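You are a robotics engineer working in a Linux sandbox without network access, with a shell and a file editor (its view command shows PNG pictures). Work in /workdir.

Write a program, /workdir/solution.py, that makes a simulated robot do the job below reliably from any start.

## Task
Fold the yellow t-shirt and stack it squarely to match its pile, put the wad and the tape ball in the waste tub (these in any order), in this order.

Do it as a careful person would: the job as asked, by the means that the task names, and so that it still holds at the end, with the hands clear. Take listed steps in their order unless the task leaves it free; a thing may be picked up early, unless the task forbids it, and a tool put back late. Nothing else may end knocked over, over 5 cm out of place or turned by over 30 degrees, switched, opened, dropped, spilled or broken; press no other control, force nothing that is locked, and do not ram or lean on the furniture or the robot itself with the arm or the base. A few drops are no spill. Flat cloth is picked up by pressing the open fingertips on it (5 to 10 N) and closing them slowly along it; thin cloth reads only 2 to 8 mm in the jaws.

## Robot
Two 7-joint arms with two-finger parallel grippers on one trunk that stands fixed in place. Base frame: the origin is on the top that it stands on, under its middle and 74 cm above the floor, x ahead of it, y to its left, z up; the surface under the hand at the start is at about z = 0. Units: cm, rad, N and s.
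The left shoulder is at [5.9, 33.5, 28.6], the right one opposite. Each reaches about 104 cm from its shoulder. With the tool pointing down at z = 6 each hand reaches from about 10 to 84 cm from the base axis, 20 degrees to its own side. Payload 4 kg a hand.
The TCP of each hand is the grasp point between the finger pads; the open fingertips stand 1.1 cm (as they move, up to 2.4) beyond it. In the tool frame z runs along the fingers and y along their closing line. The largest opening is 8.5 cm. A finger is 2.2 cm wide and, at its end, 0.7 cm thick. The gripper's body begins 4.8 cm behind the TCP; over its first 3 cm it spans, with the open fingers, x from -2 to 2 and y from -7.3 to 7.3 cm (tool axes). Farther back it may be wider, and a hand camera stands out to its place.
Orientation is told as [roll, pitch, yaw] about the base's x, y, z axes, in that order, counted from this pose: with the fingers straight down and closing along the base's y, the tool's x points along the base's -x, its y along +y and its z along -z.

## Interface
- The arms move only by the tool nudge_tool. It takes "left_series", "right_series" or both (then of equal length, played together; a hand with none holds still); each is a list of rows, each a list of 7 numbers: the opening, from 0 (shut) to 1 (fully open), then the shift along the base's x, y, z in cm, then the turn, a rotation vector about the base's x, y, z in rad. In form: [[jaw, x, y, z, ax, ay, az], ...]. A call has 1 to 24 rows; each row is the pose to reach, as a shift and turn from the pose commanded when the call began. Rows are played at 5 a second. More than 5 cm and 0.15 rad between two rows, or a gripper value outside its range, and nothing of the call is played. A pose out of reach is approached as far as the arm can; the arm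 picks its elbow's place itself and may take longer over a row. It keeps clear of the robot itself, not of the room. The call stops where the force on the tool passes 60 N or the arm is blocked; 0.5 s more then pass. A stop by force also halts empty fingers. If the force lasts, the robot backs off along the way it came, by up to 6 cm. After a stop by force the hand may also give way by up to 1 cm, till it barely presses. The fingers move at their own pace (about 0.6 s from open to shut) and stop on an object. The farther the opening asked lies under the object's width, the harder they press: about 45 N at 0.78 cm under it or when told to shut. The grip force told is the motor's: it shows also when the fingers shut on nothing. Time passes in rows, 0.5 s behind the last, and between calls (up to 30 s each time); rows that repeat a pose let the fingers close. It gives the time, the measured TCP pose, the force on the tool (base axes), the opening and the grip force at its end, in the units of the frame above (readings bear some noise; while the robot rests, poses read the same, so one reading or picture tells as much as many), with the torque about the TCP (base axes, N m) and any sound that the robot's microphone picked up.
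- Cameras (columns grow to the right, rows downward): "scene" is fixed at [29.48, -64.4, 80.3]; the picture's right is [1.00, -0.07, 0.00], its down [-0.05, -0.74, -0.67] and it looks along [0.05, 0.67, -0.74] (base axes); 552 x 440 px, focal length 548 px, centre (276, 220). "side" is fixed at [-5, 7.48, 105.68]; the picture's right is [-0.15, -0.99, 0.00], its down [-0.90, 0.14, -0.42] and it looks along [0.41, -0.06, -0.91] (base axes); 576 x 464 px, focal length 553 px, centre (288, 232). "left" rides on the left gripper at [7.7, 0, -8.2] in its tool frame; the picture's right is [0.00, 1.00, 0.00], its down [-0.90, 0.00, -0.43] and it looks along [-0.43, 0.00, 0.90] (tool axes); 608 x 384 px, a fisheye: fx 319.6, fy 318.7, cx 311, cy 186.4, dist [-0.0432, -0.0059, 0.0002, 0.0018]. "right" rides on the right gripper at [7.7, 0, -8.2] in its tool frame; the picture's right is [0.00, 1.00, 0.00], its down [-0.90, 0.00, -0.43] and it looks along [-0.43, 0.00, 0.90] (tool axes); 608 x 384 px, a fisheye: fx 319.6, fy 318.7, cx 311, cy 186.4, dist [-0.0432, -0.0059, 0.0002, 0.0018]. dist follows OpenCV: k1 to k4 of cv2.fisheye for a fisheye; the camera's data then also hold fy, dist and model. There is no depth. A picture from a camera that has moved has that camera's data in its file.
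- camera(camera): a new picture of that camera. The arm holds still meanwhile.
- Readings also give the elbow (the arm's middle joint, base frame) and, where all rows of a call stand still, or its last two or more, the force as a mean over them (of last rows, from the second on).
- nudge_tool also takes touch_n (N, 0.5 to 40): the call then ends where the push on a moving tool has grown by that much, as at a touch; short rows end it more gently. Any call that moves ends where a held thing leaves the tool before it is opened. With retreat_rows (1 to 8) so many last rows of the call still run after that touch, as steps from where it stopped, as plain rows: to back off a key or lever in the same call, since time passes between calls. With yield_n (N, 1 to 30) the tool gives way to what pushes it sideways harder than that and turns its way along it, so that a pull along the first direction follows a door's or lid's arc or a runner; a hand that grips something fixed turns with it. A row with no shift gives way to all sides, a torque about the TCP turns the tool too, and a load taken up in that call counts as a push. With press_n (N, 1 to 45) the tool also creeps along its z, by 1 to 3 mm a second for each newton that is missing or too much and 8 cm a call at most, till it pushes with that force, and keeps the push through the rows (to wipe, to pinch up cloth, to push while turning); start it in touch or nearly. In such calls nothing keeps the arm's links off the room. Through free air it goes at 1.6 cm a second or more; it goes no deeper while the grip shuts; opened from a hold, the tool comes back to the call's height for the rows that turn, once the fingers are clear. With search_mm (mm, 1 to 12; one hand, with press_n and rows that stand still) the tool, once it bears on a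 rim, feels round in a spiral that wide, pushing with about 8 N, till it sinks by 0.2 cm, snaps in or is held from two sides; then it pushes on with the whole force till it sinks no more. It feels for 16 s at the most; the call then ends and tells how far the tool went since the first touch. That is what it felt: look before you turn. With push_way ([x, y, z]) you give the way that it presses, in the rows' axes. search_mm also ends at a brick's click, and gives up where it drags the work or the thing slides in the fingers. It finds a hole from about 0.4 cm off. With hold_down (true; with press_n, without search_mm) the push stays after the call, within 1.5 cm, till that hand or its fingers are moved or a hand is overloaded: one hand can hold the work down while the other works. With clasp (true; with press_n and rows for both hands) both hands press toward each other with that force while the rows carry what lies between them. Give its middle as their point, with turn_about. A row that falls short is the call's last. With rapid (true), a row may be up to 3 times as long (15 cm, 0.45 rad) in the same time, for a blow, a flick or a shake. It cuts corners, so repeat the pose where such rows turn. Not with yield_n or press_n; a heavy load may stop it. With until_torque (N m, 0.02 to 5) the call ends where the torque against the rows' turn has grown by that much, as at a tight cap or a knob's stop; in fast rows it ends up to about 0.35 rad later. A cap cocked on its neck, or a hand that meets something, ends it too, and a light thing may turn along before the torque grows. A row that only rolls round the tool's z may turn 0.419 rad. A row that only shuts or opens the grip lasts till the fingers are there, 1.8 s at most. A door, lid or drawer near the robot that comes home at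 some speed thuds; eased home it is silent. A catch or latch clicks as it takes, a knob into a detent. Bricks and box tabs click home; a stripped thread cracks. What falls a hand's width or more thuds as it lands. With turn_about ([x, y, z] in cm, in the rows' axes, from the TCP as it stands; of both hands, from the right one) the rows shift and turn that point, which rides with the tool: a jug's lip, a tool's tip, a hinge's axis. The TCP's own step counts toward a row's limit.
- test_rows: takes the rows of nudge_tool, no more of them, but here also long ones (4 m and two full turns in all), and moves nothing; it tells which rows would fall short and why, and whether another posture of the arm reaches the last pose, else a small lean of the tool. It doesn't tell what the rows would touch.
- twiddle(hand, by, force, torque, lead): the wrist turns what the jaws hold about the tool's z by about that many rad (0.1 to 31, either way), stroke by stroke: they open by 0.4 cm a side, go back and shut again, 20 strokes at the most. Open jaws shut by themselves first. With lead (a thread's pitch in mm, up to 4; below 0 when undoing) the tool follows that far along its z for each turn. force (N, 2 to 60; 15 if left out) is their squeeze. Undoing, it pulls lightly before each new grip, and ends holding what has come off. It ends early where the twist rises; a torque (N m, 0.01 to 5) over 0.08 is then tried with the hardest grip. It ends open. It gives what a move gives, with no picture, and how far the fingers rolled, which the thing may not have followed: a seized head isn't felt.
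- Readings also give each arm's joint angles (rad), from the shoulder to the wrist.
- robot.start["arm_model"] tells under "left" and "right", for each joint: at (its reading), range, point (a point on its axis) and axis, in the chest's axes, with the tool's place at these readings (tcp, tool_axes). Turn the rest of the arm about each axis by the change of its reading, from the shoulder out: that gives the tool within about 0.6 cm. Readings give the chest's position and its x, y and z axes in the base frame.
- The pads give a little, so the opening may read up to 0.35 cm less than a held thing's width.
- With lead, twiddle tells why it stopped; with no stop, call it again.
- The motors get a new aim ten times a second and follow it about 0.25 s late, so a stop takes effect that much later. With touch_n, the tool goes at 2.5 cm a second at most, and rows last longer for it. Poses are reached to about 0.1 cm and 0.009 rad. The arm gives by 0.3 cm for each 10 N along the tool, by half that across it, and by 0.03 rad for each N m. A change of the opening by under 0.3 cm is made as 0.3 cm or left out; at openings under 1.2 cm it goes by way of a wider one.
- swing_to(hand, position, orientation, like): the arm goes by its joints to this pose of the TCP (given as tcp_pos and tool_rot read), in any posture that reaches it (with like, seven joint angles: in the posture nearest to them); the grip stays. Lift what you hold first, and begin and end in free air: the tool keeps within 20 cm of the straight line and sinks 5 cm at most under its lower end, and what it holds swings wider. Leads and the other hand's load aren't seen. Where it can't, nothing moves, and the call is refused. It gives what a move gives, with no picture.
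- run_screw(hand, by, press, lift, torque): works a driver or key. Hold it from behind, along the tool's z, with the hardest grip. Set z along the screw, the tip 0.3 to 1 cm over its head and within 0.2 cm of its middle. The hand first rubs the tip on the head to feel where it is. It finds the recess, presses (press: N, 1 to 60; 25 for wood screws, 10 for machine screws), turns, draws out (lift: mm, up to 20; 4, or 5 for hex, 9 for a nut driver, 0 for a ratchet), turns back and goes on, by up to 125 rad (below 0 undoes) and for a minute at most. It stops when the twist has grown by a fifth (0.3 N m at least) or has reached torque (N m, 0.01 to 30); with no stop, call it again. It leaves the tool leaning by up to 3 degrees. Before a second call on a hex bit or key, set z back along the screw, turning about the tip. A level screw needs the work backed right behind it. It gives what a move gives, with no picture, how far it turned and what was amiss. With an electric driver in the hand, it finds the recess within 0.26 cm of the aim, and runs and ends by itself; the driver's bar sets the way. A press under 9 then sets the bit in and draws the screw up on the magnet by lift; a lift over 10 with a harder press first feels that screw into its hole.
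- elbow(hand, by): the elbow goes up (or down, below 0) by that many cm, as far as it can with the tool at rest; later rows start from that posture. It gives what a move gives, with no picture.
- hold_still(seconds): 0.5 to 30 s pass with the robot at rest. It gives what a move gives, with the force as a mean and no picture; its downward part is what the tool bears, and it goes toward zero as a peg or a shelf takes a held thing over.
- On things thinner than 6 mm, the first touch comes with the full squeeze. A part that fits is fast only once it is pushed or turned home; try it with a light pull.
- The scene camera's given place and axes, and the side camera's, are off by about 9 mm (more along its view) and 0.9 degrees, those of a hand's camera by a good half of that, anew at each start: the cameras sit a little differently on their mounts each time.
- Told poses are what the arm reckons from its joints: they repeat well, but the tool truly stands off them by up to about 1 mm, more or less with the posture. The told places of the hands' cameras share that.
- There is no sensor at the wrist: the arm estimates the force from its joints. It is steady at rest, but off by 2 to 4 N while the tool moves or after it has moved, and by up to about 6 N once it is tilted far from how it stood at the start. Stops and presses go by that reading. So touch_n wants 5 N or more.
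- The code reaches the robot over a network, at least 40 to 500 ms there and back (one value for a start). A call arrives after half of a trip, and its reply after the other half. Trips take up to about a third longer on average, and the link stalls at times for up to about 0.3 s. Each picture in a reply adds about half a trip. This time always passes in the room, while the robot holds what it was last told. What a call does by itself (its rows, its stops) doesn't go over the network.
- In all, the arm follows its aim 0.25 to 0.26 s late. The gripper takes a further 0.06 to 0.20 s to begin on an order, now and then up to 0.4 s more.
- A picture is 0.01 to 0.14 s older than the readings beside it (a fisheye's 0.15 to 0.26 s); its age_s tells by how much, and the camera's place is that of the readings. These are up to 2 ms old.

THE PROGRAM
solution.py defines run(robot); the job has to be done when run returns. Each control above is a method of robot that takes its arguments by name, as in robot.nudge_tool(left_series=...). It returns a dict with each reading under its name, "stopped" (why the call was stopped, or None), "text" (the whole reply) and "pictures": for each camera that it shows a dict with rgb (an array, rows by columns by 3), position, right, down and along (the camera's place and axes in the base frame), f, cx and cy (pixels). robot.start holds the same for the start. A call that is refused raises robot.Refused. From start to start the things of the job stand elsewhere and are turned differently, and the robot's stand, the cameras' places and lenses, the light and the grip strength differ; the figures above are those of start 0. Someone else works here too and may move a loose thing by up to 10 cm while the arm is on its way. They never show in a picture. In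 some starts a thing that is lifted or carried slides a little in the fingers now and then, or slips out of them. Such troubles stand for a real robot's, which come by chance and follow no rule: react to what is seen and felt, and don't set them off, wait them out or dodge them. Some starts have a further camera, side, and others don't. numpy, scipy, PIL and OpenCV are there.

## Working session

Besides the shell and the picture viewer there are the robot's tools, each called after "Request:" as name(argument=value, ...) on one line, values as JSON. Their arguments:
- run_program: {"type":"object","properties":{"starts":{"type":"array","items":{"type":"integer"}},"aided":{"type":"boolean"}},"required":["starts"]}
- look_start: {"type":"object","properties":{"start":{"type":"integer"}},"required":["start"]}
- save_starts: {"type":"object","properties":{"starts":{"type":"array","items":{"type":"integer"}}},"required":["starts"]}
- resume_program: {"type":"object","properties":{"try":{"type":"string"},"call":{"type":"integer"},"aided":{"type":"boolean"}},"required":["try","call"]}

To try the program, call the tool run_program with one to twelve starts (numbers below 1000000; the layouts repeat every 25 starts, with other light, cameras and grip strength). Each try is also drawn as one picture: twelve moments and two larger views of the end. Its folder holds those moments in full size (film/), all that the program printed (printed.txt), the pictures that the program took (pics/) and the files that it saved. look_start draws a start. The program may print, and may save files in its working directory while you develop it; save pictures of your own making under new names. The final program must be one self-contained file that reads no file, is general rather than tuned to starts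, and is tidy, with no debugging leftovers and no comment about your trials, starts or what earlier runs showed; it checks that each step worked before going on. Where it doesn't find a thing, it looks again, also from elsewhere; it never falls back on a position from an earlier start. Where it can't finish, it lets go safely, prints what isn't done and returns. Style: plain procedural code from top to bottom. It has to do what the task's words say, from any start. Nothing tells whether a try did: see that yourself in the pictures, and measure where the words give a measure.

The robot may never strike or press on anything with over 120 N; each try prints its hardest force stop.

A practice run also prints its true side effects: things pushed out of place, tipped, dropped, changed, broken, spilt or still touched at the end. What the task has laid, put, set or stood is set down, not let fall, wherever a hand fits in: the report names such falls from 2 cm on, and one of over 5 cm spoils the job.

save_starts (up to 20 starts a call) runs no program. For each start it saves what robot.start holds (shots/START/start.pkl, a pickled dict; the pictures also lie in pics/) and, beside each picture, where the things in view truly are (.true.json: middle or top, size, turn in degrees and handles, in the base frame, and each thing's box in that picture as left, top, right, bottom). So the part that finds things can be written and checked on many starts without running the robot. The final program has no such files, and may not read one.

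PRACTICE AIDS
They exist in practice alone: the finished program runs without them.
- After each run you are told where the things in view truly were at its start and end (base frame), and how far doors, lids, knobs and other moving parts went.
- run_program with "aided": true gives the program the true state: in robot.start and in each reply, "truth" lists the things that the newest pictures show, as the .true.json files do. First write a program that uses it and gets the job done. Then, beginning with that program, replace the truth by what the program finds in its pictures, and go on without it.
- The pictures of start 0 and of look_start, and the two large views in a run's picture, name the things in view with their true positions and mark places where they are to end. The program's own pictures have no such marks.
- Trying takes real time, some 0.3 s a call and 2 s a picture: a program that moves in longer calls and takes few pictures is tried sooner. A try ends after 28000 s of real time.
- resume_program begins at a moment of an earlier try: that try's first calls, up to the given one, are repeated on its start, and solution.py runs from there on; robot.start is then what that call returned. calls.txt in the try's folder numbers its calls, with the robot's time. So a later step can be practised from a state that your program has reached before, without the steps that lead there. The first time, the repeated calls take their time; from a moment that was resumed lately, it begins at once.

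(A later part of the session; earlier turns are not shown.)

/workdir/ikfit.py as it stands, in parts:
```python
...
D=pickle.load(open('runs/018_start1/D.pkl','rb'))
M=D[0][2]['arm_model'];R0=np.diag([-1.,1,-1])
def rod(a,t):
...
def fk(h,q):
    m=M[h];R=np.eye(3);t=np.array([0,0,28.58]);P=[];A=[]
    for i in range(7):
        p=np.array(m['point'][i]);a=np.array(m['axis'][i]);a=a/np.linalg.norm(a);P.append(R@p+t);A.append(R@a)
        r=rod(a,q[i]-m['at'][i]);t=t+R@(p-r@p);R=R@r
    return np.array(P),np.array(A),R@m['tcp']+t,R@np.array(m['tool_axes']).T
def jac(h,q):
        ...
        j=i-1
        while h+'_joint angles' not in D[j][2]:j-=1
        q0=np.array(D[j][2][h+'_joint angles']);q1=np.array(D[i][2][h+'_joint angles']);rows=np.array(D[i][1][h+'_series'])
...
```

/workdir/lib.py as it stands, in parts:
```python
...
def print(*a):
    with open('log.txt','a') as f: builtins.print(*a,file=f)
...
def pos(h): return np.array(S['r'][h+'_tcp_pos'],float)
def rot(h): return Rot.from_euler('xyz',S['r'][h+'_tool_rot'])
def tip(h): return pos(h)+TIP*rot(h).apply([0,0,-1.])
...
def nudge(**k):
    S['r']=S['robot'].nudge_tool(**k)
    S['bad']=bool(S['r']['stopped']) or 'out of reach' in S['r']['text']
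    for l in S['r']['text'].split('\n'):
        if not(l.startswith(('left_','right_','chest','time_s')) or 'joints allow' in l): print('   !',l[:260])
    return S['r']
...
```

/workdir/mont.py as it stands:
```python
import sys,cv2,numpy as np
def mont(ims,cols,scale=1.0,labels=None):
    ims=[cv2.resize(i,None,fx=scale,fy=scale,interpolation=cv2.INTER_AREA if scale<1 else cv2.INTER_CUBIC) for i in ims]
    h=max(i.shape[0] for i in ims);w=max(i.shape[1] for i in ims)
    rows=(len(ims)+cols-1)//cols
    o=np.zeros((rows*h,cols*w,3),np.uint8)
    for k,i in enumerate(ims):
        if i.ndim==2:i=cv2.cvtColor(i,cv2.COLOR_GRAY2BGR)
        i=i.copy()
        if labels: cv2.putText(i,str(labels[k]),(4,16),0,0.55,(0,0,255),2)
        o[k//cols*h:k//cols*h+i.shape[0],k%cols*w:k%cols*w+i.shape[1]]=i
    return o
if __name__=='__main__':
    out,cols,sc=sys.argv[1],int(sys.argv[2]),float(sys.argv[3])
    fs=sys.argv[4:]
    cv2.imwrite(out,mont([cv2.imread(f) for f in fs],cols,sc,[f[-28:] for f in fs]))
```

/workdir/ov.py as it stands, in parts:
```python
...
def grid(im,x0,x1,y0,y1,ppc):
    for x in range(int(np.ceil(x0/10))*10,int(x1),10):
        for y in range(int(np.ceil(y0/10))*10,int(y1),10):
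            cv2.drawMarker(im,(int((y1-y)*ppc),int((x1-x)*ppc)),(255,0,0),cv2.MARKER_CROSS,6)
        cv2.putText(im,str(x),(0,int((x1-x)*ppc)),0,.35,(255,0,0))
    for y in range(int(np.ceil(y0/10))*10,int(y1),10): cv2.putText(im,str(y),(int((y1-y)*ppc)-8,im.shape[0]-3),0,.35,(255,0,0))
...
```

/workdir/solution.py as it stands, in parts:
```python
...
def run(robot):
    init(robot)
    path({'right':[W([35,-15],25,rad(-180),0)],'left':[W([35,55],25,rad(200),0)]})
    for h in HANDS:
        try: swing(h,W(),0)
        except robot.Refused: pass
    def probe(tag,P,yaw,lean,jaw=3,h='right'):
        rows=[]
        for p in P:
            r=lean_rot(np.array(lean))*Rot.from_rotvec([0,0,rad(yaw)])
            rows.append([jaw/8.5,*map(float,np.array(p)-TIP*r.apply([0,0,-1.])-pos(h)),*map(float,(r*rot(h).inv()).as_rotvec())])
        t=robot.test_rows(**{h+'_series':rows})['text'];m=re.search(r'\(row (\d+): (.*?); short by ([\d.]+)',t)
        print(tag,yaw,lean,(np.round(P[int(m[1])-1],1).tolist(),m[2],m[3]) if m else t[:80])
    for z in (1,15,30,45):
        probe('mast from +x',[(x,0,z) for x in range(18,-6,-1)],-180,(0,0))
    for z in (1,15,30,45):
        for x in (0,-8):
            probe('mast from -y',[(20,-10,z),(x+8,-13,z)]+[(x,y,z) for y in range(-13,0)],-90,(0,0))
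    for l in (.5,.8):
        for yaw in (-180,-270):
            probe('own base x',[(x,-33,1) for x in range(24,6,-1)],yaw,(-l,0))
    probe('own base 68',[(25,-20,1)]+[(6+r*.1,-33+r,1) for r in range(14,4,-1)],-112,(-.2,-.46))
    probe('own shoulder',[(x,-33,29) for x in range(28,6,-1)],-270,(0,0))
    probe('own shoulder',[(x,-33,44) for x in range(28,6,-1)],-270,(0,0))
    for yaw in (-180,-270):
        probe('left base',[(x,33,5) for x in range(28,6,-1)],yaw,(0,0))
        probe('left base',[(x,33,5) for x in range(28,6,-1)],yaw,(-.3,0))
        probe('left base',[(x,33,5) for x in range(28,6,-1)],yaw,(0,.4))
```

```bash
cd /workdir && cat > p1.py <<'E'
"""Fold the yellow t-shirt, stack it on its pile, then put the wad and the tape ball in the tub.

The shirt is lifted by its cuffs, laid out, lifted again by its hem and laid face down. Its
sides are folded in and its hem is folded up. The packet is then turned over onto the pile and
drawn square. Everything is found in the pictures of the hand cameras. Lengths are in cm.

A hand's pose is [x, y, z, yaw, lean_x, lean_y, jaw]: the place of its fingertips, its turn about
the vertical, the angle by which the fingers point away from straight down, and their opening.
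A frame is [x, y, heading]; a point of the shirt is (from the collar down, to the left).
"""
import itertools

import cv2
import numpy as np
from scipy import ndimage
from scipy.optimize import least_squares
from scipy.spatial.distance import cdist
from scipy.spatial.transform import Rotation

HANDS = ("left", "right")
OTHER = {"left": "right", "right": "left"}
SIDE = {"left": 1, "right": -1}
QUARTER = np.pi / 2
UP = np.array([0.0, 0.0, 1.0])
FINGERS_DOWN = np.diag([-1.0, 1.0, -1.0])
UPPER_ARM, FOREARM, HAND, FINGERTIP = 42.1, 31.4, 33.4, 2.4

# Balls [x, y, z, radius] that enclose the hand (tool axes, from the fingertips) and the mast.
HAND_BALLS = np.array([[0, 0, -2, 1.5], [0, 4.5, -8, 2.4], [0, -4.5, -8, 2.4], [7.7, 0, -12, 3],
                       [-4.5, 0, -15, 2.5], [0, 0, -14, 4.5], [0, 0, -20, 4.8], [0, 0, -27, 4.8]])
MAST_BALLS = np.vstack([[0, 0, 5, 5], np.linspace([0.5, 0, 10, 3], [-16, 0, 74, 3], 12)])

# Pictures are flattened onto this grid of the bench top.
PER_CM = 6
CORNER = np.array([-20.0, -70.0])
GRID = CORNER + np.dstack(np.meshgrid(np.arange(110 * PER_CM), np.arange(160 * PER_CM))) / PER_CM

state = {}


# ---------------------------------------------------------------------------- geometry

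def unit(angle):
    return np.array([np.cos(angle), np.sin(angle)])


def heading(vector):
    return np.arctan2(vector[1], vector[0])


def wrap(angle):
    return (angle + np.pi) % (2 * np.pi) - np.pi


def norm(vectors):
    return np.linalg.norm(vectors, axis=-1)


def rotation(vector):
    return cv2.Rodrigues(np.array(vector, float))[0]


def rotation_vector(matrix):
    return Rotation.from_matrix(matrix).as_rotvec()


def frame_axes(frame):
    return np.array([unit(frame[2]), unit(frame[2] + QUARTER)])


def on_bench(frame, points):
    return frame[:2] + np.asarray(points, float) @ frame_axes(frame)


def in_frame(frame, points):
    return (np.asarray(points) - frame[:2]) @ frame_axes(frame).T


def at_height(points, z):
    return np.concatenate([points, np.full((*np.shape(points)[:-1], 1), float(z))], -1)


def rectangle(points, about):
    """Frame and size of the smallest rectangle round the points, headed nearest to `about`."""
    centre, size, angle = cv2.minAreaRect(np.float32(points))
    quarters = round(wrap(about - np.radians(angle)) / QUARTER)
    turn = about + wrap(np.radians(angle) + quarters * QUARTER - about)
    return np.array([*centre, turn]), np.array(size[::-1] if quarters % 2 else size)


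def box(frame, size):
    return on_bench(frame, np.array([[1, 1], [-1, 1], [-1, -1], [1, -1]]) * size / 2)


def require(condition, trouble):
    if not condition:
        raise RuntimeError(trouble)


# ---------------------------------------------------------------------------- arm model

def pose(xy=np.nan, z=np.nan, yaw=np.nan, lean=np.nan, jaw=np.nan):
    """A pose to go to; what is left out stays as it is."""
    return np.array([*np.broadcast_to(xy, 2), z, yaw, *np.broadcast_to(lean, 2), jaw], float)


def tool_axes(q):
    """Columns: toward the hand's camera, along the closing line, along the fingers."""
    return rotation([q[5], -q[4], 0]) @ rotation(q[3] * UP) @ FINGERS_DOWN


def shoulder(hand):
    return state["shoulder"][hand]


def easy_yaw(hand, xy, yaw=None):
    """The middle of the wrist's range at a place, or the turn equal to yaw that is nearest to it."""
    middle = heading(xy - shoulder(hand)[:2]) + SIDE[hand] * np.pi
    return middle if yaw is None else middle + wrap(yaw - middle)


def elbow_and_wrist(hand, q, axes):
    """Where they are in a pose, with the elbow up."""
    wrist = q[:3] - HAND * axes[:, 2]
    span = norm(wrist - shoulder(hand))
    out = (wrist - shoulder(hand)) / span
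    above = (UP - out[2] * out) / max(norm(out[:2]), 1e-6)
    cosine = min((span ** 2 + UPPER_ARM ** 2 - FOREARM ** 2) / (2 * span * UPPER_ARM), 1)
    return shoulder(hand) + UPPER_ARM * (cosine * out + np.sqrt(1 - cosine ** 2) * above), wrist


def upright_joints(hand, q):
    """The joint angles that give a pose with the elbow up."""
    axes = tool_axes(q)
    elbow, wrist = elbow_and_wrist(hand, q, axes)
    azimuth = heading(wrist - shoulder(hand))
    upper, fore = (np.arctan2(link[:2] @ unit(azimuth), link[2])
                   for link in (elbow - shoulder(hand), wrist - elbow))
    forearm = Rotation.from_euler("ZY", [azimuth, fore]).as_matrix()
    twist, bend, roll = Rotation.from_matrix(forearm.T @ axes).as_euler("ZYZ")
    side = SIDE[hand]
    return np.array([-side * azimuth, upper, 0, wrap(fore - upper), side * twist, bend,
                     wrap(np.pi + side * roll)])


def chain(hand, joints):
    """Points and directions of the joints' axes, the TCP and the tool's axes at given angles."""
    model = state["robot"].start["arm_model"][hand]
    turn, shift, points, directions = np.eye(3), state["chest"], [], []
    for point, axis, change in zip(model["point"], model["axis"], joints - np.array(model["at"])):
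        points.append(shift + turn @ point)
        directions.append(turn @ axis)
        turn = turn @ rotation(change * np.array(axis))
        shift = points[-1] - turn @ point
    return (np.array(points), np.array(directions), shift + turn @ model["tcp"],
            turn @ np.transpose(model["tool_axes"]))


def follow(hand, joints, q):
    """The joint angles that the arm comes to by its least motion to a nearby pose."""
    axes = tool_axes(q)
    for share in (0.5, 1, 1):
        points, directions, tcp, now = chain(hand, joints)
        jacobian = np.hstack([np.cross(directions, tcp - points) / 100, directions]).T
        error = np.r_[(q[:3] - FINGERTIP * axes[:, 2] - tcp) / 100, rotation_vector(axes @ now.T)]
        joints = joints + share * np.linalg.pinv(jacobian, 0.005) @ error
    return joints


def arm_balls(hand, q, elbow=None):
    """Balls round the hand (8), the forearm (5), the upper arm (5) and the arm's post (4)."""
    axes = tool_axes(q)
    upright, wrist = elbow_and_wrist(hand, q, axes)
    joints = np.array([wrist, upright if elbow is None else elbow, shoulder(hand),
                       shoulder(hand) * [1, 1, 0]])
    stations = np.r_[0:2:0.2, 2, 2.3, 2.6, 2.9]
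    links = np.maximum(1 - abs(stations[:, None] - np.arange(4)), 0) @ joints
    return np.vstack([np.c_[q[:3] + HAND_BALLS[:, :3] @ axes.T, HAND_BALLS[:, 3]],
                      at_height(links, 5.2)])


def overlap(balls, others):
    """How deep each ball comes into the nearest of the others."""
    return (balls[:, 3:] + others[:, 3] - cdist(balls[:, :3], others[:, :3])).max(1)


def beyond_walls(balls):
    return (balls[:, :2] @ state["walls"][:, :2].T - state["walls"][:, 2]).max(1) + balls[:, 3]


def strain(poses, hands):
    """By how much the poses pass the joints' ranges or come too near the robot and the walls."""
    balls = {hand: arm_balls(hand, poses[hand]) for hand in HANDS}
    excess = []
    for hand in hands:
        q, own = poses[hand], balls[hand]
        wrist, elbow = own[8, :3], own[13, :3]
        span = norm(wrist - shoulder(hand))
        forearm = (wrist - elbow) @ tool_axes(q)
        bend = np.arctan2(norm(forearm[:2]), forearm[2])
        rough = q[3] - easy_yaw(hand, wrist[:2])
        roll = rough + wrap(heading(forearm) - rough)
        excess += [[26 - span, span - 71, 30 * (bend - 1.93), 20 * (0.3 - bend),
                    15 * (abs(roll) - 2.98)],
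                   overlap(own[:17], np.vstack([balls[OTHER[hand]], MAST_BALLS])) + 2.5,
                   overlap(own[:8], own[15:]) + 2, beyond_walls(own) + 1.5]
    return np.maximum(np.concatenate(excess), 0)


def ease(wanted, start=None):
    """Lean and turn the hands as little as makes their poses reachable; also gives the cost."""
    hands = list(wanted)

    def changed(x):
        return {h: wanted[h] + np.r_[0, 0, 0, d, 0] for h, d in zip(hands, x.reshape(-1, 3))}

    def residuals(x):
        poses = changed(x)
        # Near the bench it matters most that the two fingertips keep their heights.
        tilts = [np.interp(wanted[h][2], [2, 14], [12, 2])
                 * (tool_axes(poses[h])[2, 1] - tool_axes(wanted[h])[2, 1]) for h in hands]
        return np.r_[x * np.tile([3.5, 2.5, 2.5], len(hands)), tilts,
                     strain({**state["pose"], **poses}, hands)]

    x = np.zeros(3 * len(hands)) if start is None else np.concatenate([start[h] for h in hands])
    best = least_squares(residuals, x, method="dogbox", bounds=(-1.5, 1.5), xtol=1e-3, ftol=1e-3,
                         max_nfev=25)
    return changed(best.x), best.cost


# ---------------------------------------------------------------------------- moving

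def read(hand, name):
    return np.array(state["reading"][f"{hand}_{name}"], float)


def measured_pose(hand, jaw):
    turn = Rotation.from_euler("xyz", read(hand, "tool_rot")).as_matrix()
    fingers = -turn[:, 2]
    lean = unit(heading(fingers)) * np.arccos(min(-fingers[2], 1))
    yaw = heading((rotation([-lean[1], lean[0], 0]) @ turn)[:, 0])
    tips = read(hand, "tcp_pos") + FINGERTIP * fingers
    joints = read(hand, "joint angles")
    rough = (easy_yaw(hand, (tips - HAND * fingers)[:2])
             - SIDE[hand] * (joints[6] + joints[4] * np.cos(joints[5])) * -1)
    return np.r_[tips, rough + wrap(yaw - rough), lean, jaw]


def raise_elbow(hand):
    """Undo the elbow's sideways drift, with the tool staying where it is."""
    joints = upright_joints(hand, state["pose"][hand])
    if abs(joints - read(hand, "joint angles"))[:5].max() < 0.45 or abs(joints[6]) > 2.9:
        return
    robot = state["robot"]
    try:
        state["reading"] = robot.swing_to(
            hand=hand, position=read(hand, "tcp_pos").tolist(),
            orientation=read(hand, "tool_rot").tolist(), like=joints.tolist())
    except robot.Refused:
        state["reading"] = robot.elbow(hand=hand, by=30)


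def rows_clear_of_walls(hand, poses):
    """How many of the poses can be played before the elbow would drift into a wall."""
    joints = read(hand, "joint angles")
    depth = beyond_walls(at_height(read(hand, "elbow")[None], 7.5))[0]
    for count, q in enumerate(poses):
        joints = follow(hand, joints, q)
        if beyond_walls(at_height(chain(hand, joints)[0][3:4], 7.5))[0] > max(depth + 0.3, 0):
            return count
    return len(poses)


def row(start, q):
    before, after = tool_axes(start), tool_axes(q)
    shift = q[:3] - start[:3] - FINGERTIP * (after - before)[:, 2]
    return np.r_[np.clip(q[6] / 8.5, 0, 1), shift, rotation_vector(after @ before.T)]


def play(steps, **options):
    """Send the poses in as few calls as may be; tells whether the last one was reached."""
    hands = list(steps[0])
    while steps:
        start = dict(state["pose"])
        batch = list(itertools.takewhile(
            lambda step: all(norm((step[h] - start[h])[3:6]) < 2.5 for h in hands), steps[:24]))
        for hand in hands:
            if rows_clear_of_walls(hand, [step[hand] for step in batch]) < len(batch):
                raise_elbow(hand)
                batch = batch[:rows_clear_of_walls(hand, [step[hand] for step in batch])]
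        require(batch, "an elbow has no room by the wall")
        series = {f"{h}_series": [row(start[h], step[h]).tolist() for step in batch] for h in hands}
        state["reading"] = state["robot"].nudge_tool(**series, **options)
        state["pose"].update(batch[-1])
        reached = {hand: measured_pose(hand, batch[-1][hand][6]) for hand in hands}
        if state["reading"]["stopped"] or "out of reach" in state["reading"]["text"]:
            state["pose"].update(reached)
            state["wanted"].update(reached)
            return False
        steps = steps[len(batch):]
    return True


def move(ways, step=4.5, turn=0.13, **options):
    """Take the hands together through their lists of poses, by at most `step` cm a row."""
    hands = list(ways)
    wanted = {hand: state["wanted"][hand] for hand in hands}
    steps = [{hand: state["pose"][hand] for hand in hands}]
    eased_by = {h: np.clip(steps[0][h] - wanted[h], -1.4, 1.4)[3:6] for h in hands}
    for goals in zip(*ways.values()):
        goal = {h: np.where(np.isnan(q), wanted[h], q) for h, q in zip(hands, goals)}
        change = {h: goal[h] - wanted[h] for h in hands}
        knots = max(max(norm(d[:3]) / step, norm(d[3:6]) / turn) for d in change.values()) / 1.9
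        for share in np.linspace(0, 1, int(knots) + 2)[1:]:
            knot = {h: wanted[h] + share * change[h] for h in hands}
            eased, last = ease(knot, eased_by)[0], steps[-1]
            eased_by = {h: (eased[h] - knot[h])[3:6] for h in hands}
            jumps = [row(last[h], eased[h]) for h in hands]
            rows = max(max(norm(jump[1:4]) / step, norm(jump[4:]) / turn) for jump in jumps)
            steps += [{h: last[h] + part * (eased[h] - last[h]) for h in hands}
                      for part in np.linspace(0, 1, int(rows) + 2)[1:]]
        wanted = goal
    state["wanted"].update(wanted)
    return play(steps[1:], **options)


def travel(goals):
    """Bring empty hands to their poses above the things on the bench."""
    for _ in range(3):
        ways = {hand: [pose(z=max(state["pose"][hand][2], 15)), goal] for hand, goal in goals.items()}
        arrived = move(ways, step=8, turn=0.3, rapid=True)
        for hand in goals:
            raise_elbow(hand)
        if arrived:
            return
    require(False, "a hand cannot get to its place")

E
cat > p2.py <<'E'

# ---------------------------------------------------------------------------- seeing

def make_view(hand, picture):
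    """A picture with the bench's colour taken as white, and a mask of where the robot is not."""
    rgb = np.float32(picture["rgb"])
    view = {"hand": hand, "place": np.array(picture["position"], float), "lens": picture,
            "axes": np.array([picture["right"], picture["down"], picture["along"]], float)}
    rows, columns = np.indices(rgb.shape[:2])
    right, down = columns - picture["cx"], rows - picture["cy"]
    angle = np.hypot(right, down) / picture["f"] + 1e-6
    rays = np.dstack([right, down, angle * picture["f"] / np.tan(angle + 0.05 * angle ** 3)])
    rays = rays / norm(rays)[..., None] @ view["axes"]
    fingers = (down > 38) & (abs(right) > 78) & (abs(right) < 128 + 0.9 * down)
    clear = (angle < 0.96) & ~fingers & (down < 130)
    for arm in HANDS:
        for ball in arm_balls(arm, state["pose"][arm], read(arm, "elbow"))[12 * (arm == hand):]:
            toward = ball[:3] - view["place"]
            clear &= rays @ toward < np.sqrt(max(toward @ toward - (ball[3] + 1) ** 2, 0))
    pale = rgb[clear & (rgb.min(2) > 0.7 * rgb.max(2))]
    white = np.median(pale[pale.sum(1) >= np.median(pale.sum(1))], 0)
    return {**view, "colour": rgb / white, "clear": np.uint8(clear)}


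def take_view(hand):
    return make_view(hand, state["robot"].camera(camera=hand)["pictures"][hand])


def camera_pose(view, errors=None):
    """The camera's place and axes, with the error of its mount taken out."""
    error = (errors or state["mount"])[view["hand"]]
    return view["place"] + error[:3] @ view["axes"], rotation(error[3:]).T @ view["axes"]


def project(view, points):
    place, axes = camera_pose(view)
    lens, local = view["lens"], (points - place) @ axes.T
    off_axis = np.maximum(norm(local[..., :2]), 1e-9)
    angle = np.arctan2(off_axis, local[..., 2])
    scale = angle * np.polyval([*lens["dist"][::-1], 1], angle ** 2) / off_axis
    pixels = local[..., :2] * scale[..., None] * [lens["f"], lens["fy"]] + [lens["cx"], lens["cy"]]
    return np.float32(pixels - 0.5)


def flatten(view, z):
    """The view on the bench's grid at height z, and where it shows that grid."""
    pixels = project(view, at_height(GRID, z))
    return (cv2.remap(view["colour"], pixels, None, cv2.INTER_LINEAR, borderMode=cv2.BORDER_REPLICATE),
            cv2.remap(view["clear"], pixels, None, cv2.INTER_NEAREST) > 0)


def calibrate(views):
    """The errors of the cameras' mounts that make the rays to common features meet."""
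    sift = cv2.SIFT_create(1500, contrastThreshold=0.012, enable_precise_upscale=True)
    features = []
    for view in views:
        colour, seen = flatten(view, 4)
        grey = np.uint8(np.clip(180 * colour.mean(2), 0, 255))
        keys, marks = sift.detectAndCompute(grey, np.uint8(shrink(seen, 1.6)))
        if len(keys) > 1:
            points = at_height(CORNER + np.array([key.pt for key in keys]) / PER_CM, 4)
            place, axes = camera_pose(view)
            rays = (points - place) @ axes.T
            features.append((view, points, rays / norm(rays)[:, None], marks))
    pairs = []
    for one, two in itertools.combinations(features, 2):
        matches = [(best.queryIdx, best.trainIdx)
                   for best, second in cv2.BFMatcher().knnMatch(one[3], two[3], k=2)
                   if best.distance < 0.7 * second.distance
                   and norm(one[1][best.queryIdx] - two[1][best.trainIdx]) < 5]
        if matches and norm(one[0]["place"] - two[0]["place"]) > 4:
            first, second = np.transpose(matches)
            pairs.append((one[0], one[2][first], two[0], two[2][second]))

    def errors(x):
        return dict(zip(HANDS, x.reshape(2, 6) * [0.3, 0.3, 0.4, 0.006, 0.006, 0.006]))

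    def residuals(x, tolerance):
        misses = [x]
        for view_a, rays_a, view_b, rays_b in pairs:
            (from_a, axes_a), (from_b, axes_b) = (camera_pose(v, errors(x)) for v in (view_a, view_b))
            a, b = rays_a @ axes_a, rays_b @ axes_b
            across_a, across_b = np.cross(from_b - from_a, a), np.cross(from_b - from_a, b)
            miss = (across_a * b).sum(1) / np.hypot(norm(across_a), norm(across_b)) / tolerance
            misses.append(np.sign(miss) * np.sqrt(2 * np.log1p(miss ** 2)))
        return np.concatenate(misses)

    x = np.zeros(12)
    for tolerance in (0.01, 0.003, 0.0015):
        x = least_squares(residuals, x, args=(tolerance,)).x
    state["mount"] = errors(x)


def disc(radius):
    return cv2.getStructuringElement(cv2.MORPH_ELLIPSE, (2 * round(radius * PER_CM) + 1,) * 2)


def grow(mask, radius):
    return cv2.dilate(np.uint8(mask), disc(radius)) > 0


def shrink(mask, radius):
    return cv2.erode(np.uint8(mask), disc(radius)) > 0


def filled(outline):
    cells = np.int32(np.round((outline - CORNER) * PER_CM))
    return cv2.fillPoly(np.zeros(GRID.shape[:2], np.uint8), [cells], 1) > 0


def sample(layer, points):
    cells = np.moveaxis((points - CORNER)[..., ::-1] * PER_CM, -1, 0)
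    return ndimage.map_coordinates(np.float32(layer), cells, order=1, mode="nearest")


def area(outline):
    return cv2.contourArea(np.float32(outline))


def centre(outline):
    moments = cv2.moments(np.float32(outline))
    return np.array([moments["m10"], moments["m01"]]) / moments["m00"]


def outlines(mask, least):
    """Anticlockwise outlines of the mask's parts that are over `least` cm2, largest first."""
    found = cv2.findContours(np.uint8(mask), cv2.RETR_EXTERNAL, cv2.CHAIN_APPROX_NONE)[0]
    found = [CORNER + cells[::-1, 0] / PER_CM for cells in found]
    return sorted((outline for outline in found if area(outline) > least), key=area, reverse=True)


def is_yellow(colour):
    red, green, blue = np.moveaxis(colour, -1, 0)
    return grow(shrink((blue < 0.6 * green) & (green > 0.68 * red) & (green < red), 0.2), 0.2)


def is_grey(colour):
    return colour.min(-1) > 0.8 * colour.max(-1)


def is_bench(colour):
    return is_grey(colour) & (colour.mean(-1) > 0.5)


def printed_part(colour, outline):
    """Where the garment's print shows inside its outline."""
    return shrink(filled(outline), 0.5) & (colour[..., 2] > 0.8 * colour[..., 1])


def square_corners(outline, leg):
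    """The outline's right-angled corners with straight legs: (flaw, place, way along each leg)."""
    along = np.r_[0, np.cumsum(norm(np.diff(outline, axis=0)))]
    points = np.column_stack([np.interp(np.arange(0, along[-1], 0.1), along, c) for c in outline.T])
    reach = round(leg * 10)
    ahead, behind = (np.roll(points, shift, 0) - points for shift in (-reach, reach))
    angle = (heading(behind.T) - heading(ahead.T)) % (2 * np.pi)
    sharpest = angle == ndimage.minimum_filter1d(angle, reach, mode="wrap")
    corners = []
    for i in np.flatnonzero(sharpest & (angle < 2.3)):
        ways = np.array([ahead[i] / norm(ahead[i]), behind[i] / norm(behind[i])])
        bulge = max(abs((points.take(i + sign * np.arange(reach), 0, mode="wrap") - points[i])
                        @ [way[1], -way[0]]).max() for sign, way in zip((1, -1), ways))
        corners.append((abs(angle[i] - QUARTER) + 4 * bulge / leg, points[i], ways))
    return corners

E
cat > dv.py <<'E'
import pickle,glob,numpy as np,cv2,types,sys,time
from mont import mont
np.set_printoptions(suppress=True,precision=2,linewidth=200)
def build():
    src=''.join(open(f'/workdir/p{i}.py').read() for i in range(1,9) if glob.glob(f'/workdir/p{i}.py'))
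    open('/workdir/main.py','w').write(src.rstrip()+'\n')
build()
import main as M
from main import *
def setup(read):
    state.update(reading=read,shoulder={'left':np.array([6,33,28.58]),'right':np.array([6,-33,28.58])},chest=np.array([0,0,28.58]))
    state.setdefault('mount',{h:np.zeros(6) for h in HANDS});state.setdefault('walls',np.array([[0,1,46.]]))
    state['pose']={h:measured_pose(h,8.5) for h in HANDS};state['wanted']=dict(state['pose'])
def old_view(f):
    c=pickle.load(open(f,'rb'));setup(c['read']);v=make_view('left' if '_left_' in f else 'right',c);v['truth']=c.get('truth');return v
def show(im,box=None,s=1):
    if im.dtype==bool: im=np.uint8(im)*255
    elif im.dtype!=np.uint8: im=np.uint8(np.clip(im*190,0,255))
    if im.ndim==2: im=np.dstack([im]*3)
    if box is not None:
        a=np.int32((np.array(box).reshape(2,2).T-CORNER)*PER_CM);a=np.maximum(a,0);im=im[a[0,1]:a[1,1],a[0,0]:a[1,0]]
    im=np.ascontiguousarray(im.transpose(1,0,2)[::-1,::-1,::-1])
    return cv2.resize(im,None,fx=s,fy=s,interpolation=cv2.INTER_AREA if s<1 else cv2.INTER_CUBIC)
def draw(im,P,col=(1.3,0,0),closed=True,t=1):
    P=np.int32(np.round((np.atleast_2d(P)[:,:2]-CORNER)*PER_CM))
    if len(P)==1: cv2.circle(im,tuple(P[0].tolist()),2*t,col,-1)
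    else: cv2.polylines(im,[P],closed,col,t)
def save(ims,cols,labels=None): cv2.imwrite('/workdir/v/a.png',mont(ims,cols,1,labels))
E
cat > t6.py <<'E'
from dv import *
ims=[]
for d in sorted(glob.glob('runs/010*')):
    state['mount']={h:np.zeros(6) for h in HANDS};t=time.time()
    V=[]
    for f in sorted(glob.glob(d+'/s0*.pkl')):
        V.append(old_view(f))
        if d.endswith('t1'): print({h:np.degrees(state['pose'][h][3]).round() for h in HANDS},[ (upright_joints(h,state['pose'][h])-read(h,'joint angles')) for h in HANDS])
    calibrate(V);pickle.dump((V,state['mount']),open(d+'/V.pk','wb'))
    col,seen=flatten(V[-1],.2);T=[t for t in V[-1]['truth'] if t['name']=='yellow t-shirt'][0]
    o=min(outlines(is_yellow(col)&seen,100),key=lambda o:norm(centre(o)-T['centre'][:2]))
    print(d,round(time.time()-t,1),np.median(col[filled(o)],0),[(round(float(f),2),round(float(norm(np.array(T['own_corners'])[2:,:2]-p).min()),1)) for f,p,w in square_corners(o,3)])
    if d[-2:] in('13','t8','t1'):
      for v in V[2:6]:
        col,seen=flatten(v,0);col[is_bench(col)]*=[.7,1,.7];col[is_yellow(col)]*=[1.3,1.3,0];col[~seen]*=[.3,.3,.8];ims.append(show(col,None,.5))
save(ims,4)
E
python t6.py
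```

```text
runs/010_start0 3.7 [0.74 0.61 0.26] [(0.6, 2.2), (1.51, 5.9), (1.04, 9.3), (0.39, 2.7), (0.75, 5.2), (1.26, 10.0), (0.86, 5.7)]
{'left': np.float64(-0.0), 'right': np.float64(-360.0)} [array([ 0.36, -0.02,  0.39,  0.01, -0.03, -0.  ,  0.04]), array([ 0.02,  0.  ,  0.02, -0.  , -0.01,  0.  ,  0.  ])]
{'left': np.float64(-0.0), 'right': np.float64(-360.0)} [array([ 0.36, -0.02,  0.39,  0.01, -0.03, -0.  ,  0.04]), array([ 0.02,  0.  ,  0.02, -0.  , -0.01,  0.  ,  0.  ])]
{'left': np.float64(450.0), 'right': np.float64(-90.0)} [array([ 0.4 , -0.02,  0.42,  0.01, -0.02,  0.01,  0.02]), array([-0.31,  0.01, -0.32, -0.01,  0.  , -0.  , -0.01])]
{'left': np.float64(450.0), 'right': np.float64(-90.0)} [array([ 0.4 , -0.02,  0.42,  0.01, -0.02,  0.01,  0.02]), array([-0.31,  0.01, -0.32, -0.01,  0.  , -0.  , -0.01])]
{'left': np.float64(180.0), 'right': np.float64(-180.0)} [array([ 1.7 ,  0.35,  0.75,  0.02,  0.81, -0.2 , -0.92]), array([ 1.19,  0.06,  0.95,  0.02,  0.21,  0.06, -0.23])]
{'left': np.float64(180.0), 'right': np.float64(-180.0)} [array([ 1.7 ,  0.35,  0.75,  0.02,  0.81, -0.2 , -0.92]), array([ 1.19,  0.06,  0.95,  0.02,  0.21,  0.06, -0.23])]
{'left': np.float64(180.0), 'right': np.float64(-180.0)} [array([ 2.08,  0.55,  1.53,  0.03,  0.45, -0.15, -0.6 ]), array([ 0.75, -0.19,  1.03,  0.02, -0.38, -0.28,  0.35])]
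runs/010_start1 3.4 [0.85 0.71 0.31] [(0.37, 1.8), (1.09, 6.4), (0.94, 12.9), (0.6, 5.0), (0.93, 9.5), (1.08, 5.9)]
runs/010_start12 3.5 [0.8  0.66 0.3 ] [(1.32, 4.6), (1.2, 4.7), (1.42, 8.2), (1.22, 8.7), (0.59, 2.8), (0.5, 5.4), (1.13, 12.8), (1.63, 13.1), (0.99, 6.7), (0.74, 1.5)]
runs/010_start13 2.7 [0.82 0.67 0.29] [(0.96, 5.1), (1.55, 8.3), (0.53, 2.6), (0.7, 6.4), (1.84, 13.1), (0.96, 6.4), (1.1, 2.2)]
runs/010_start16 3.1 [0.75 0.62 0.27] [(1.34, 8.6), (0.5, 2.5), (0.69, 4.9), (1.18, 9.7), (0.82, 5.9), (0.27, 2.4)]
runs/010_start18 2.8 [0.76 0.63 0.27] [(1.14, 5.4), (1.31, 8.6), (1.07, 9.6), (0.44, 2.9), (0.48, 5.6), (1.01, 13.5), (1.53, 12.9), (0.91, 6.0), (1.08, 1.7)]
runs/010_start4 3.0 [0.86 0.71 0.31] [(0.24, 2.2), (1.05, 6.3), (0.94, 13.2), (0.68, 2.4), (0.88, 5.0), (0.97, 9.8), (0.9, 5.9)]
runs/010_start8 2.9 [0.77 0.64 0.29] [(0.33, 2.1), (1.34, 5.9), (1.11, 9.0), (0.46, 2.6), (0.62, 5.1), (0.94, 9.7), (0.9, 5.8)]
```

View /workdir/v/a.png

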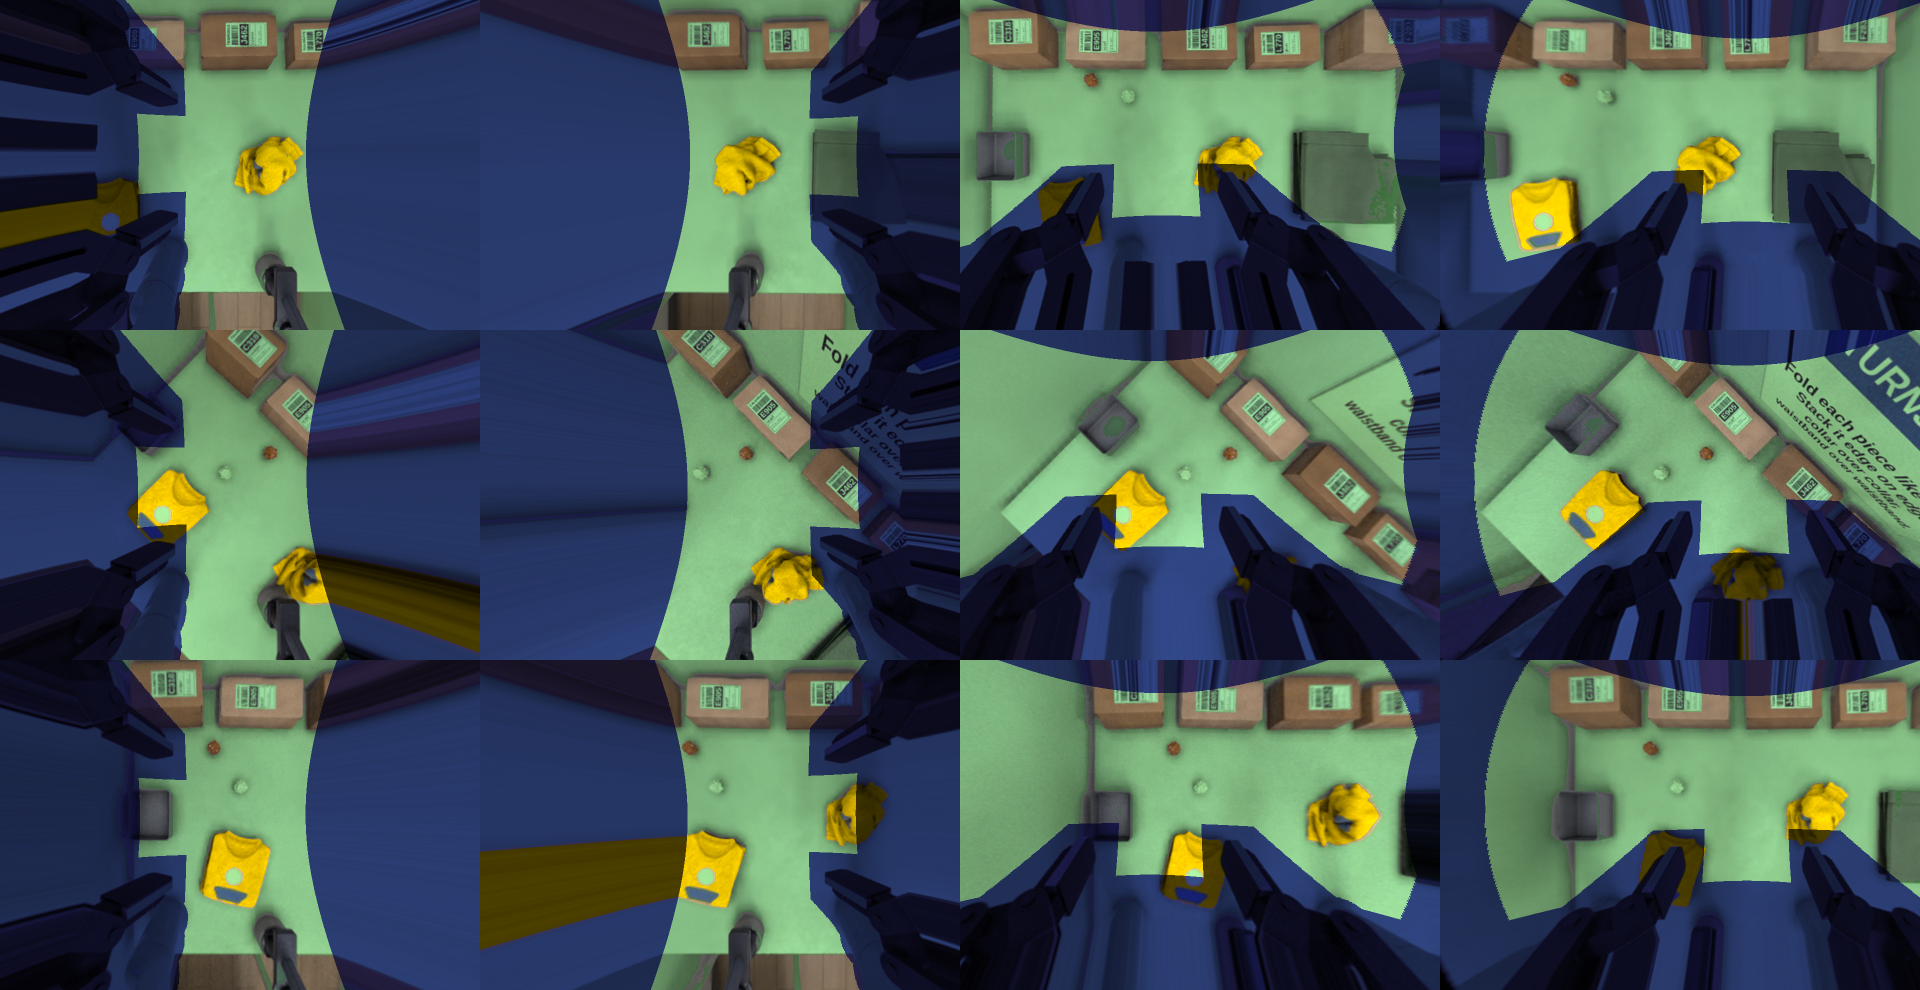

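```bash
cd /workdir && cat > ed.py <<'E'
import glob
def rep(a,b,n=1):
    hit=[f for f in sorted(glob.glob('/workdir/p[0-9].py')) if a in open(f).read()]
    assert len(hit)==1 or (n==0 and hit),(a,hit)
    for f in hit:
        s=open(f).read();assert n==0 or s.count(a)==n,(a,s.count(a));open(f,'w').write(s.replace(a,b))
def fn(src):
    """replace whole top-level functions by name"""
    import re
    for part in re.split(r'\n\n\n(?=def )',src.strip('\n')):
        name=re.match(r'def (\w+)',part)[1]
        for f in sorted(glob.glob('/workdir/p[0-9].py')):
            s=open(f).read();m=re.search(r'^def '+name+r'\(.*?(?=\n\n\n|\n*\Z)',s,re.S|re.M)
            if m: open(f,'w').write(s[:m.start()]+part+s[m.end():]);last=(f,part);break
        else:
            s=open(last[0]).read();open(last[0],'w').write(s.replace(last[1],last[1]+'\n\n\n'+part));last=(last[0],part)
def rm(name):
    import re
    for f in sorted(glob.glob('/workdir/p[0-9].py')):
        s=open(f).read();m=re.search(r'\n\n\ndef '+name+r'\(.*?(?=\n\n\n|\n*\Z)',s,re.S)
        if m: open(f,'w').write(s[:m.start()]+s[m.end():]);return
    assert 0,name
E
python - <<'E'
from ed import *
rep("np.cos(joints[5])) * -1)","np.cos(joints[5])))")
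rep("""    fingers = (down > 38) & (abs(right) > 78) & (abs(right) < 128 + 0.9 * down)
    clear = (angle < 0.96) & ~fingers & (down < 130)""","""    clear = past_fingers(right, down)""")
rep('''def make_view(''','''def past_fingers(right, down):
    """Whether pixels, counted from a hand picture's centre, see past the open gripper."""
    fingers = (down > 42) & (abs(right) > 84 - 0.1 * down) & (abs(right) < 115 + 0.9 * down)
    return (np.hypot(right, down) < 295) & (abs(down) < 180) & ~fingers


def make_view(''')
fn('''def square_corners(outline, leg):
    """The outline's right-angled corners with straight legs: (flaw, place, way along each leg)."""
    closed = np.vstack([outline, outline[:1]])
    along = np.r_[0, np.cumsum(norm(np.diff(closed, axis=0)))]
    points = np.column_stack([np.interp(np.arange(0, along[-1], 0.1), along, c) for c in closed.T])
    points = ndimage.gaussian_filter1d(points, 1.5, axis=0, mode="wrap")
    ahead, behind = (np.roll(points, shift, 0) - points for shift in (-20, 20))
    angle = (heading(behind.T) - heading(ahead.T)) % (2 * np.pi)
    sharpest = angle == ndimage.minimum_filter1d(angle, 30, mode="wrap")
    corners = []
    for i in np.flatnonzero(sharpest & (angle < 2.4)):
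        legs = [points.take(i + sign * np.arange(3 + leg, 10 * leg, dtype=int), 0, mode="wrap")
                for sign in (1, -1)]
        fits = [np.linalg.svd(part - part.mean(0), full_matrices=False) for part in legs]
        ways = np.array([fit.Vh[0] * np.sign(fit.Vh[0] @ (part[-1] - part[0]))
                         for fit, part in zip(fits, legs)])
        if abs(ways[0] @ ways[1]) < 0.6:
            back = np.linalg.solve(ways.T * [1, -1], legs[0].mean(0) - legs[1].mean(0))[0]
            place = legs[0].mean(0) - back * ways[0]
            crooked = sum(fit.S[1] / fit.S[0] for fit in fits)
            blunt = norm(points - place).min() / leg
            corners.append((abs(ways[0] @ ways[1]) + 2 * crooked + blunt, place, ways))
    return corners
''')
E
cat > t6.py <<'E'
from dv import *
ims=[]
for d in sorted(glob.glob('runs/010*')):
    state['mount']={h:np.zeros(6) for h in HANDS};t=time.time()
    V=[old_view(f) for f in sorted(glob.glob(d+'/s0*.pkl'))]
    calibrate(V);pickle.dump((V,state['mount']),open(d+'/V.pk','wb'))
    col,seen=flatten(V[-1],.2);T=[t for t in V[-1]['truth'] if t['name']=='yellow t-shirt'][0]
    o=min(outlines(is_yellow(col)&seen,100),key=lambda o:norm(centre(o)-T['centre'][:2]))
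    for leg in (3,3.6):
      print(d[9:],sorted([(round(float(f),2),round(float(norm(np.array(T['own_corners'])[2:,:2]-p).min()),1)) for f,p,w in square_corners(o,leg)]))
E
python t6.py
```

```text
start0 [(0.28, 2.3), (0.33, 2.9), (0.55, 5.4), (0.67, 5.9), (0.81, 9.7), (1.31, 6.4), (1.33, 10.6)]
start0 [(0.26, 2.3), (0.38, 2.9), (0.59, 5.9), (0.8, 9.6), (1.2, 5.2)]
start1 [(0.24, 2.1), (0.61, 6.0), (0.74, 9.7), (0.85, 5.5), (0.86, 13.2), (1.37, 6.5)]
start1 [(0.19, 2.1), (0.56, 5.9), (0.66, 9.7), (0.83, 5.3)]
start12 [(0.28, 3.0), (0.29, 2.0), (0.67, 6.2), (0.79, 13.1), (1.0, 5.8), (1.13, 5.1), (1.29, 8.0)]
start12 [(0.26, 2.0), (0.31, 2.9), (0.75, 13.1), (0.91, 6.5), (1.01, 5.5)]
start13 [(0.29, 2.8), (0.37, 2.6), (0.73, 6.2), (0.79, 5.3), (1.2, 7.0)]
start13 [(0.28, 2.8), (0.35, 2.6), (0.7, 6.3), (1.23, 6.6), (1.36, 5.0)]
start16 [(0.19, 2.5), (0.34, 2.6), (0.62, 5.8), (0.77, 5.4), (0.9, 10.1), (1.05, 9.5), (1.44, 6.3)]
start16 [(0.16, 2.5), (0.39, 2.6), (0.64, 5.9), (0.91, 10.2), (1.08, 5.1)]
start18 [(0.26, 3.0), (0.79, 5.9), (0.94, 6.1), (0.99, 13.8), (1.07, 8.2), (1.14, 5.5), (1.36, 1.7)]
start18 [(0.32, 3.0), (0.8, 9.7), (0.92, 13.7), (0.98, 6.2), (1.0, 5.7), (1.39, 1.8), (1.5, 8.6)]
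start4 [(0.19, 2.2), (0.66, 6.1), (0.66, 13.2), (0.7, 10.1), (0.8, 2.3), (0.99, 5.8), (1.41, 6.3)]
start4 [(0.2, 2.2), (0.59, 6.0), (0.7, 10.0), (0.87, 5.6), (1.27, 2.0)]
start8 [(0.24, 2.1), (0.27, 2.7), (0.61, 6.1), (0.77, 5.6), (0.83, 9.9), (1.0, 9.3), (1.7, 6.2)]
start8 [(0.21, 2.1), (0.35, 2.7), (0.54, 6.1), (0.83, 9.9), (1.01, 5.3)]
```

```bash
cd /workdir && cat > t7.py <<'E'
from dv import *
ims=[]
for n in (1,18,4,13):
    V,state['mount']=pickle.load(open(f'runs/010_start{n}/V.pk','rb'))
    col,seen=flatten(V[-1],.2);T=[t for t in V[-1]['truth'] if t['name']=='yellow t-shirt'][0];x,y=T['centre'][:2]
    o=min(outlines(is_yellow(col)&seen,100),key=lambda o:norm(centre(o)-T['centre'][:2]))
    col[~seen]*=.5;draw(col,o,(0,0,1));ims.append(show(col,(x-20,x+20,y-20,y+20),1.6))
save(ims,4)
E
python t7.py
```

```text
(no output)
```

View /workdir/v/a.png

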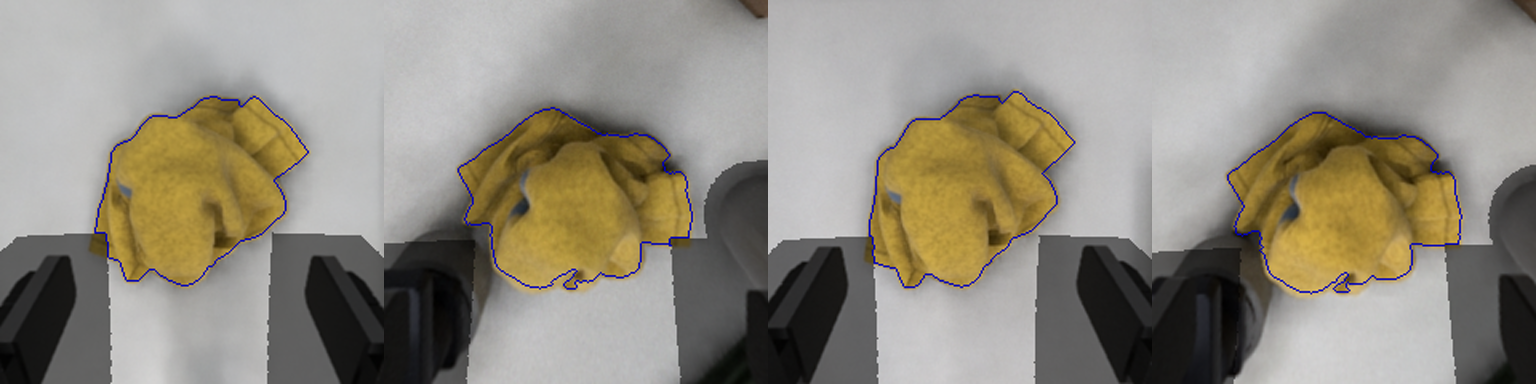

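```bash
cd /workdir && python - <<'E'
from ed import *
rep("""    clear = past_fingers(right, down)
""","""    clear = angle < 0.96
""")
rep("""    return {**view, "colour": rgb / white, "clear": np.uint8(clear)}""","""    colour = rgb / white
    gripper = ~past_fingers(right, down) & (colour.max(2) < 0.55) & (np.ptp(colour, 2) < 0.1)
    return {**view, "colour": colour, "clear": np.uint8(clear & ~grow(gripper, 0.5))}""")
E
python t6.py | awk 'NR%2==1' | cut -c1-80
cat > t7.py <<'E'
from dv import *
ims=[]
for n in (0,1,4,8,12,13,16,18):
    V,state['mount']=pickle.load(open(f'runs/010_start{n}/V.pk','rb'))
    T=[t for v in V for t in v['truth'] if t['name']=='waste tub' and 'centre' in t][0];x,y=T['centre'][:2]
    F=[flatten(v,3) for v in V];F.sort(key=lambda f:-f[1][norm(GRID-[x,y])<11].mean())
    for col,seen in F[:2]:
        g=cv2.GaussianBlur(col.mean(2),(0,0),1.5);col[~seen]*=.5
        for th,c in ((.55,(0,0,1)),):
            for o in outlines(g<th,20): draw(col,o,c)
        ims.append(show(col,(x-18,x+18,y-20,y+16),1.1))
save(ims,8)
E
python t7.py
```

```text
start0 [(0.28, 2.3), (0.37, 2.9), (0.62, 5.4), (0.65, 5.9), (0.8, 9.6), (1.31, 6
start1 [(0.22, 2.1), (0.29, 2.8), (0.61, 6.0), (0.72, 9.8), (0.86, 5.5), (0.89, 
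start12 [(0.27, 2.1), (0.27, 3.1), (0.65, 6.4), (0.87, 13.1), (0.88, 5.8), (1.17
start13 [(0.29, 2.8), (0.31, 2.8), (0.76, 6.2), (0.86, 5.3), (1.2, 7.0), (1.5, 7
start16 [(0.19, 2.5), (0.36, 2.6), (0.6, 5.8), (0.72, 5.4), (0.92, 10.0), (1.06,
start18 [(0.28, 2.4), (0.29, 3.0), (0.79, 6.1), (0.86, 9.7), (0.94, 6.1), (1.05,
start4 [(0.22, 2.2), (0.3, 2.7), (0.65, 6.1), (0.66, 13.2), (0.81, 9.9), (0.83, 
start8 [(0.23, 2.2), (0.27, 2.7), (0.65, 6.1), (0.79, 5.6), (0.86, 9.9), (1.0, 9
```

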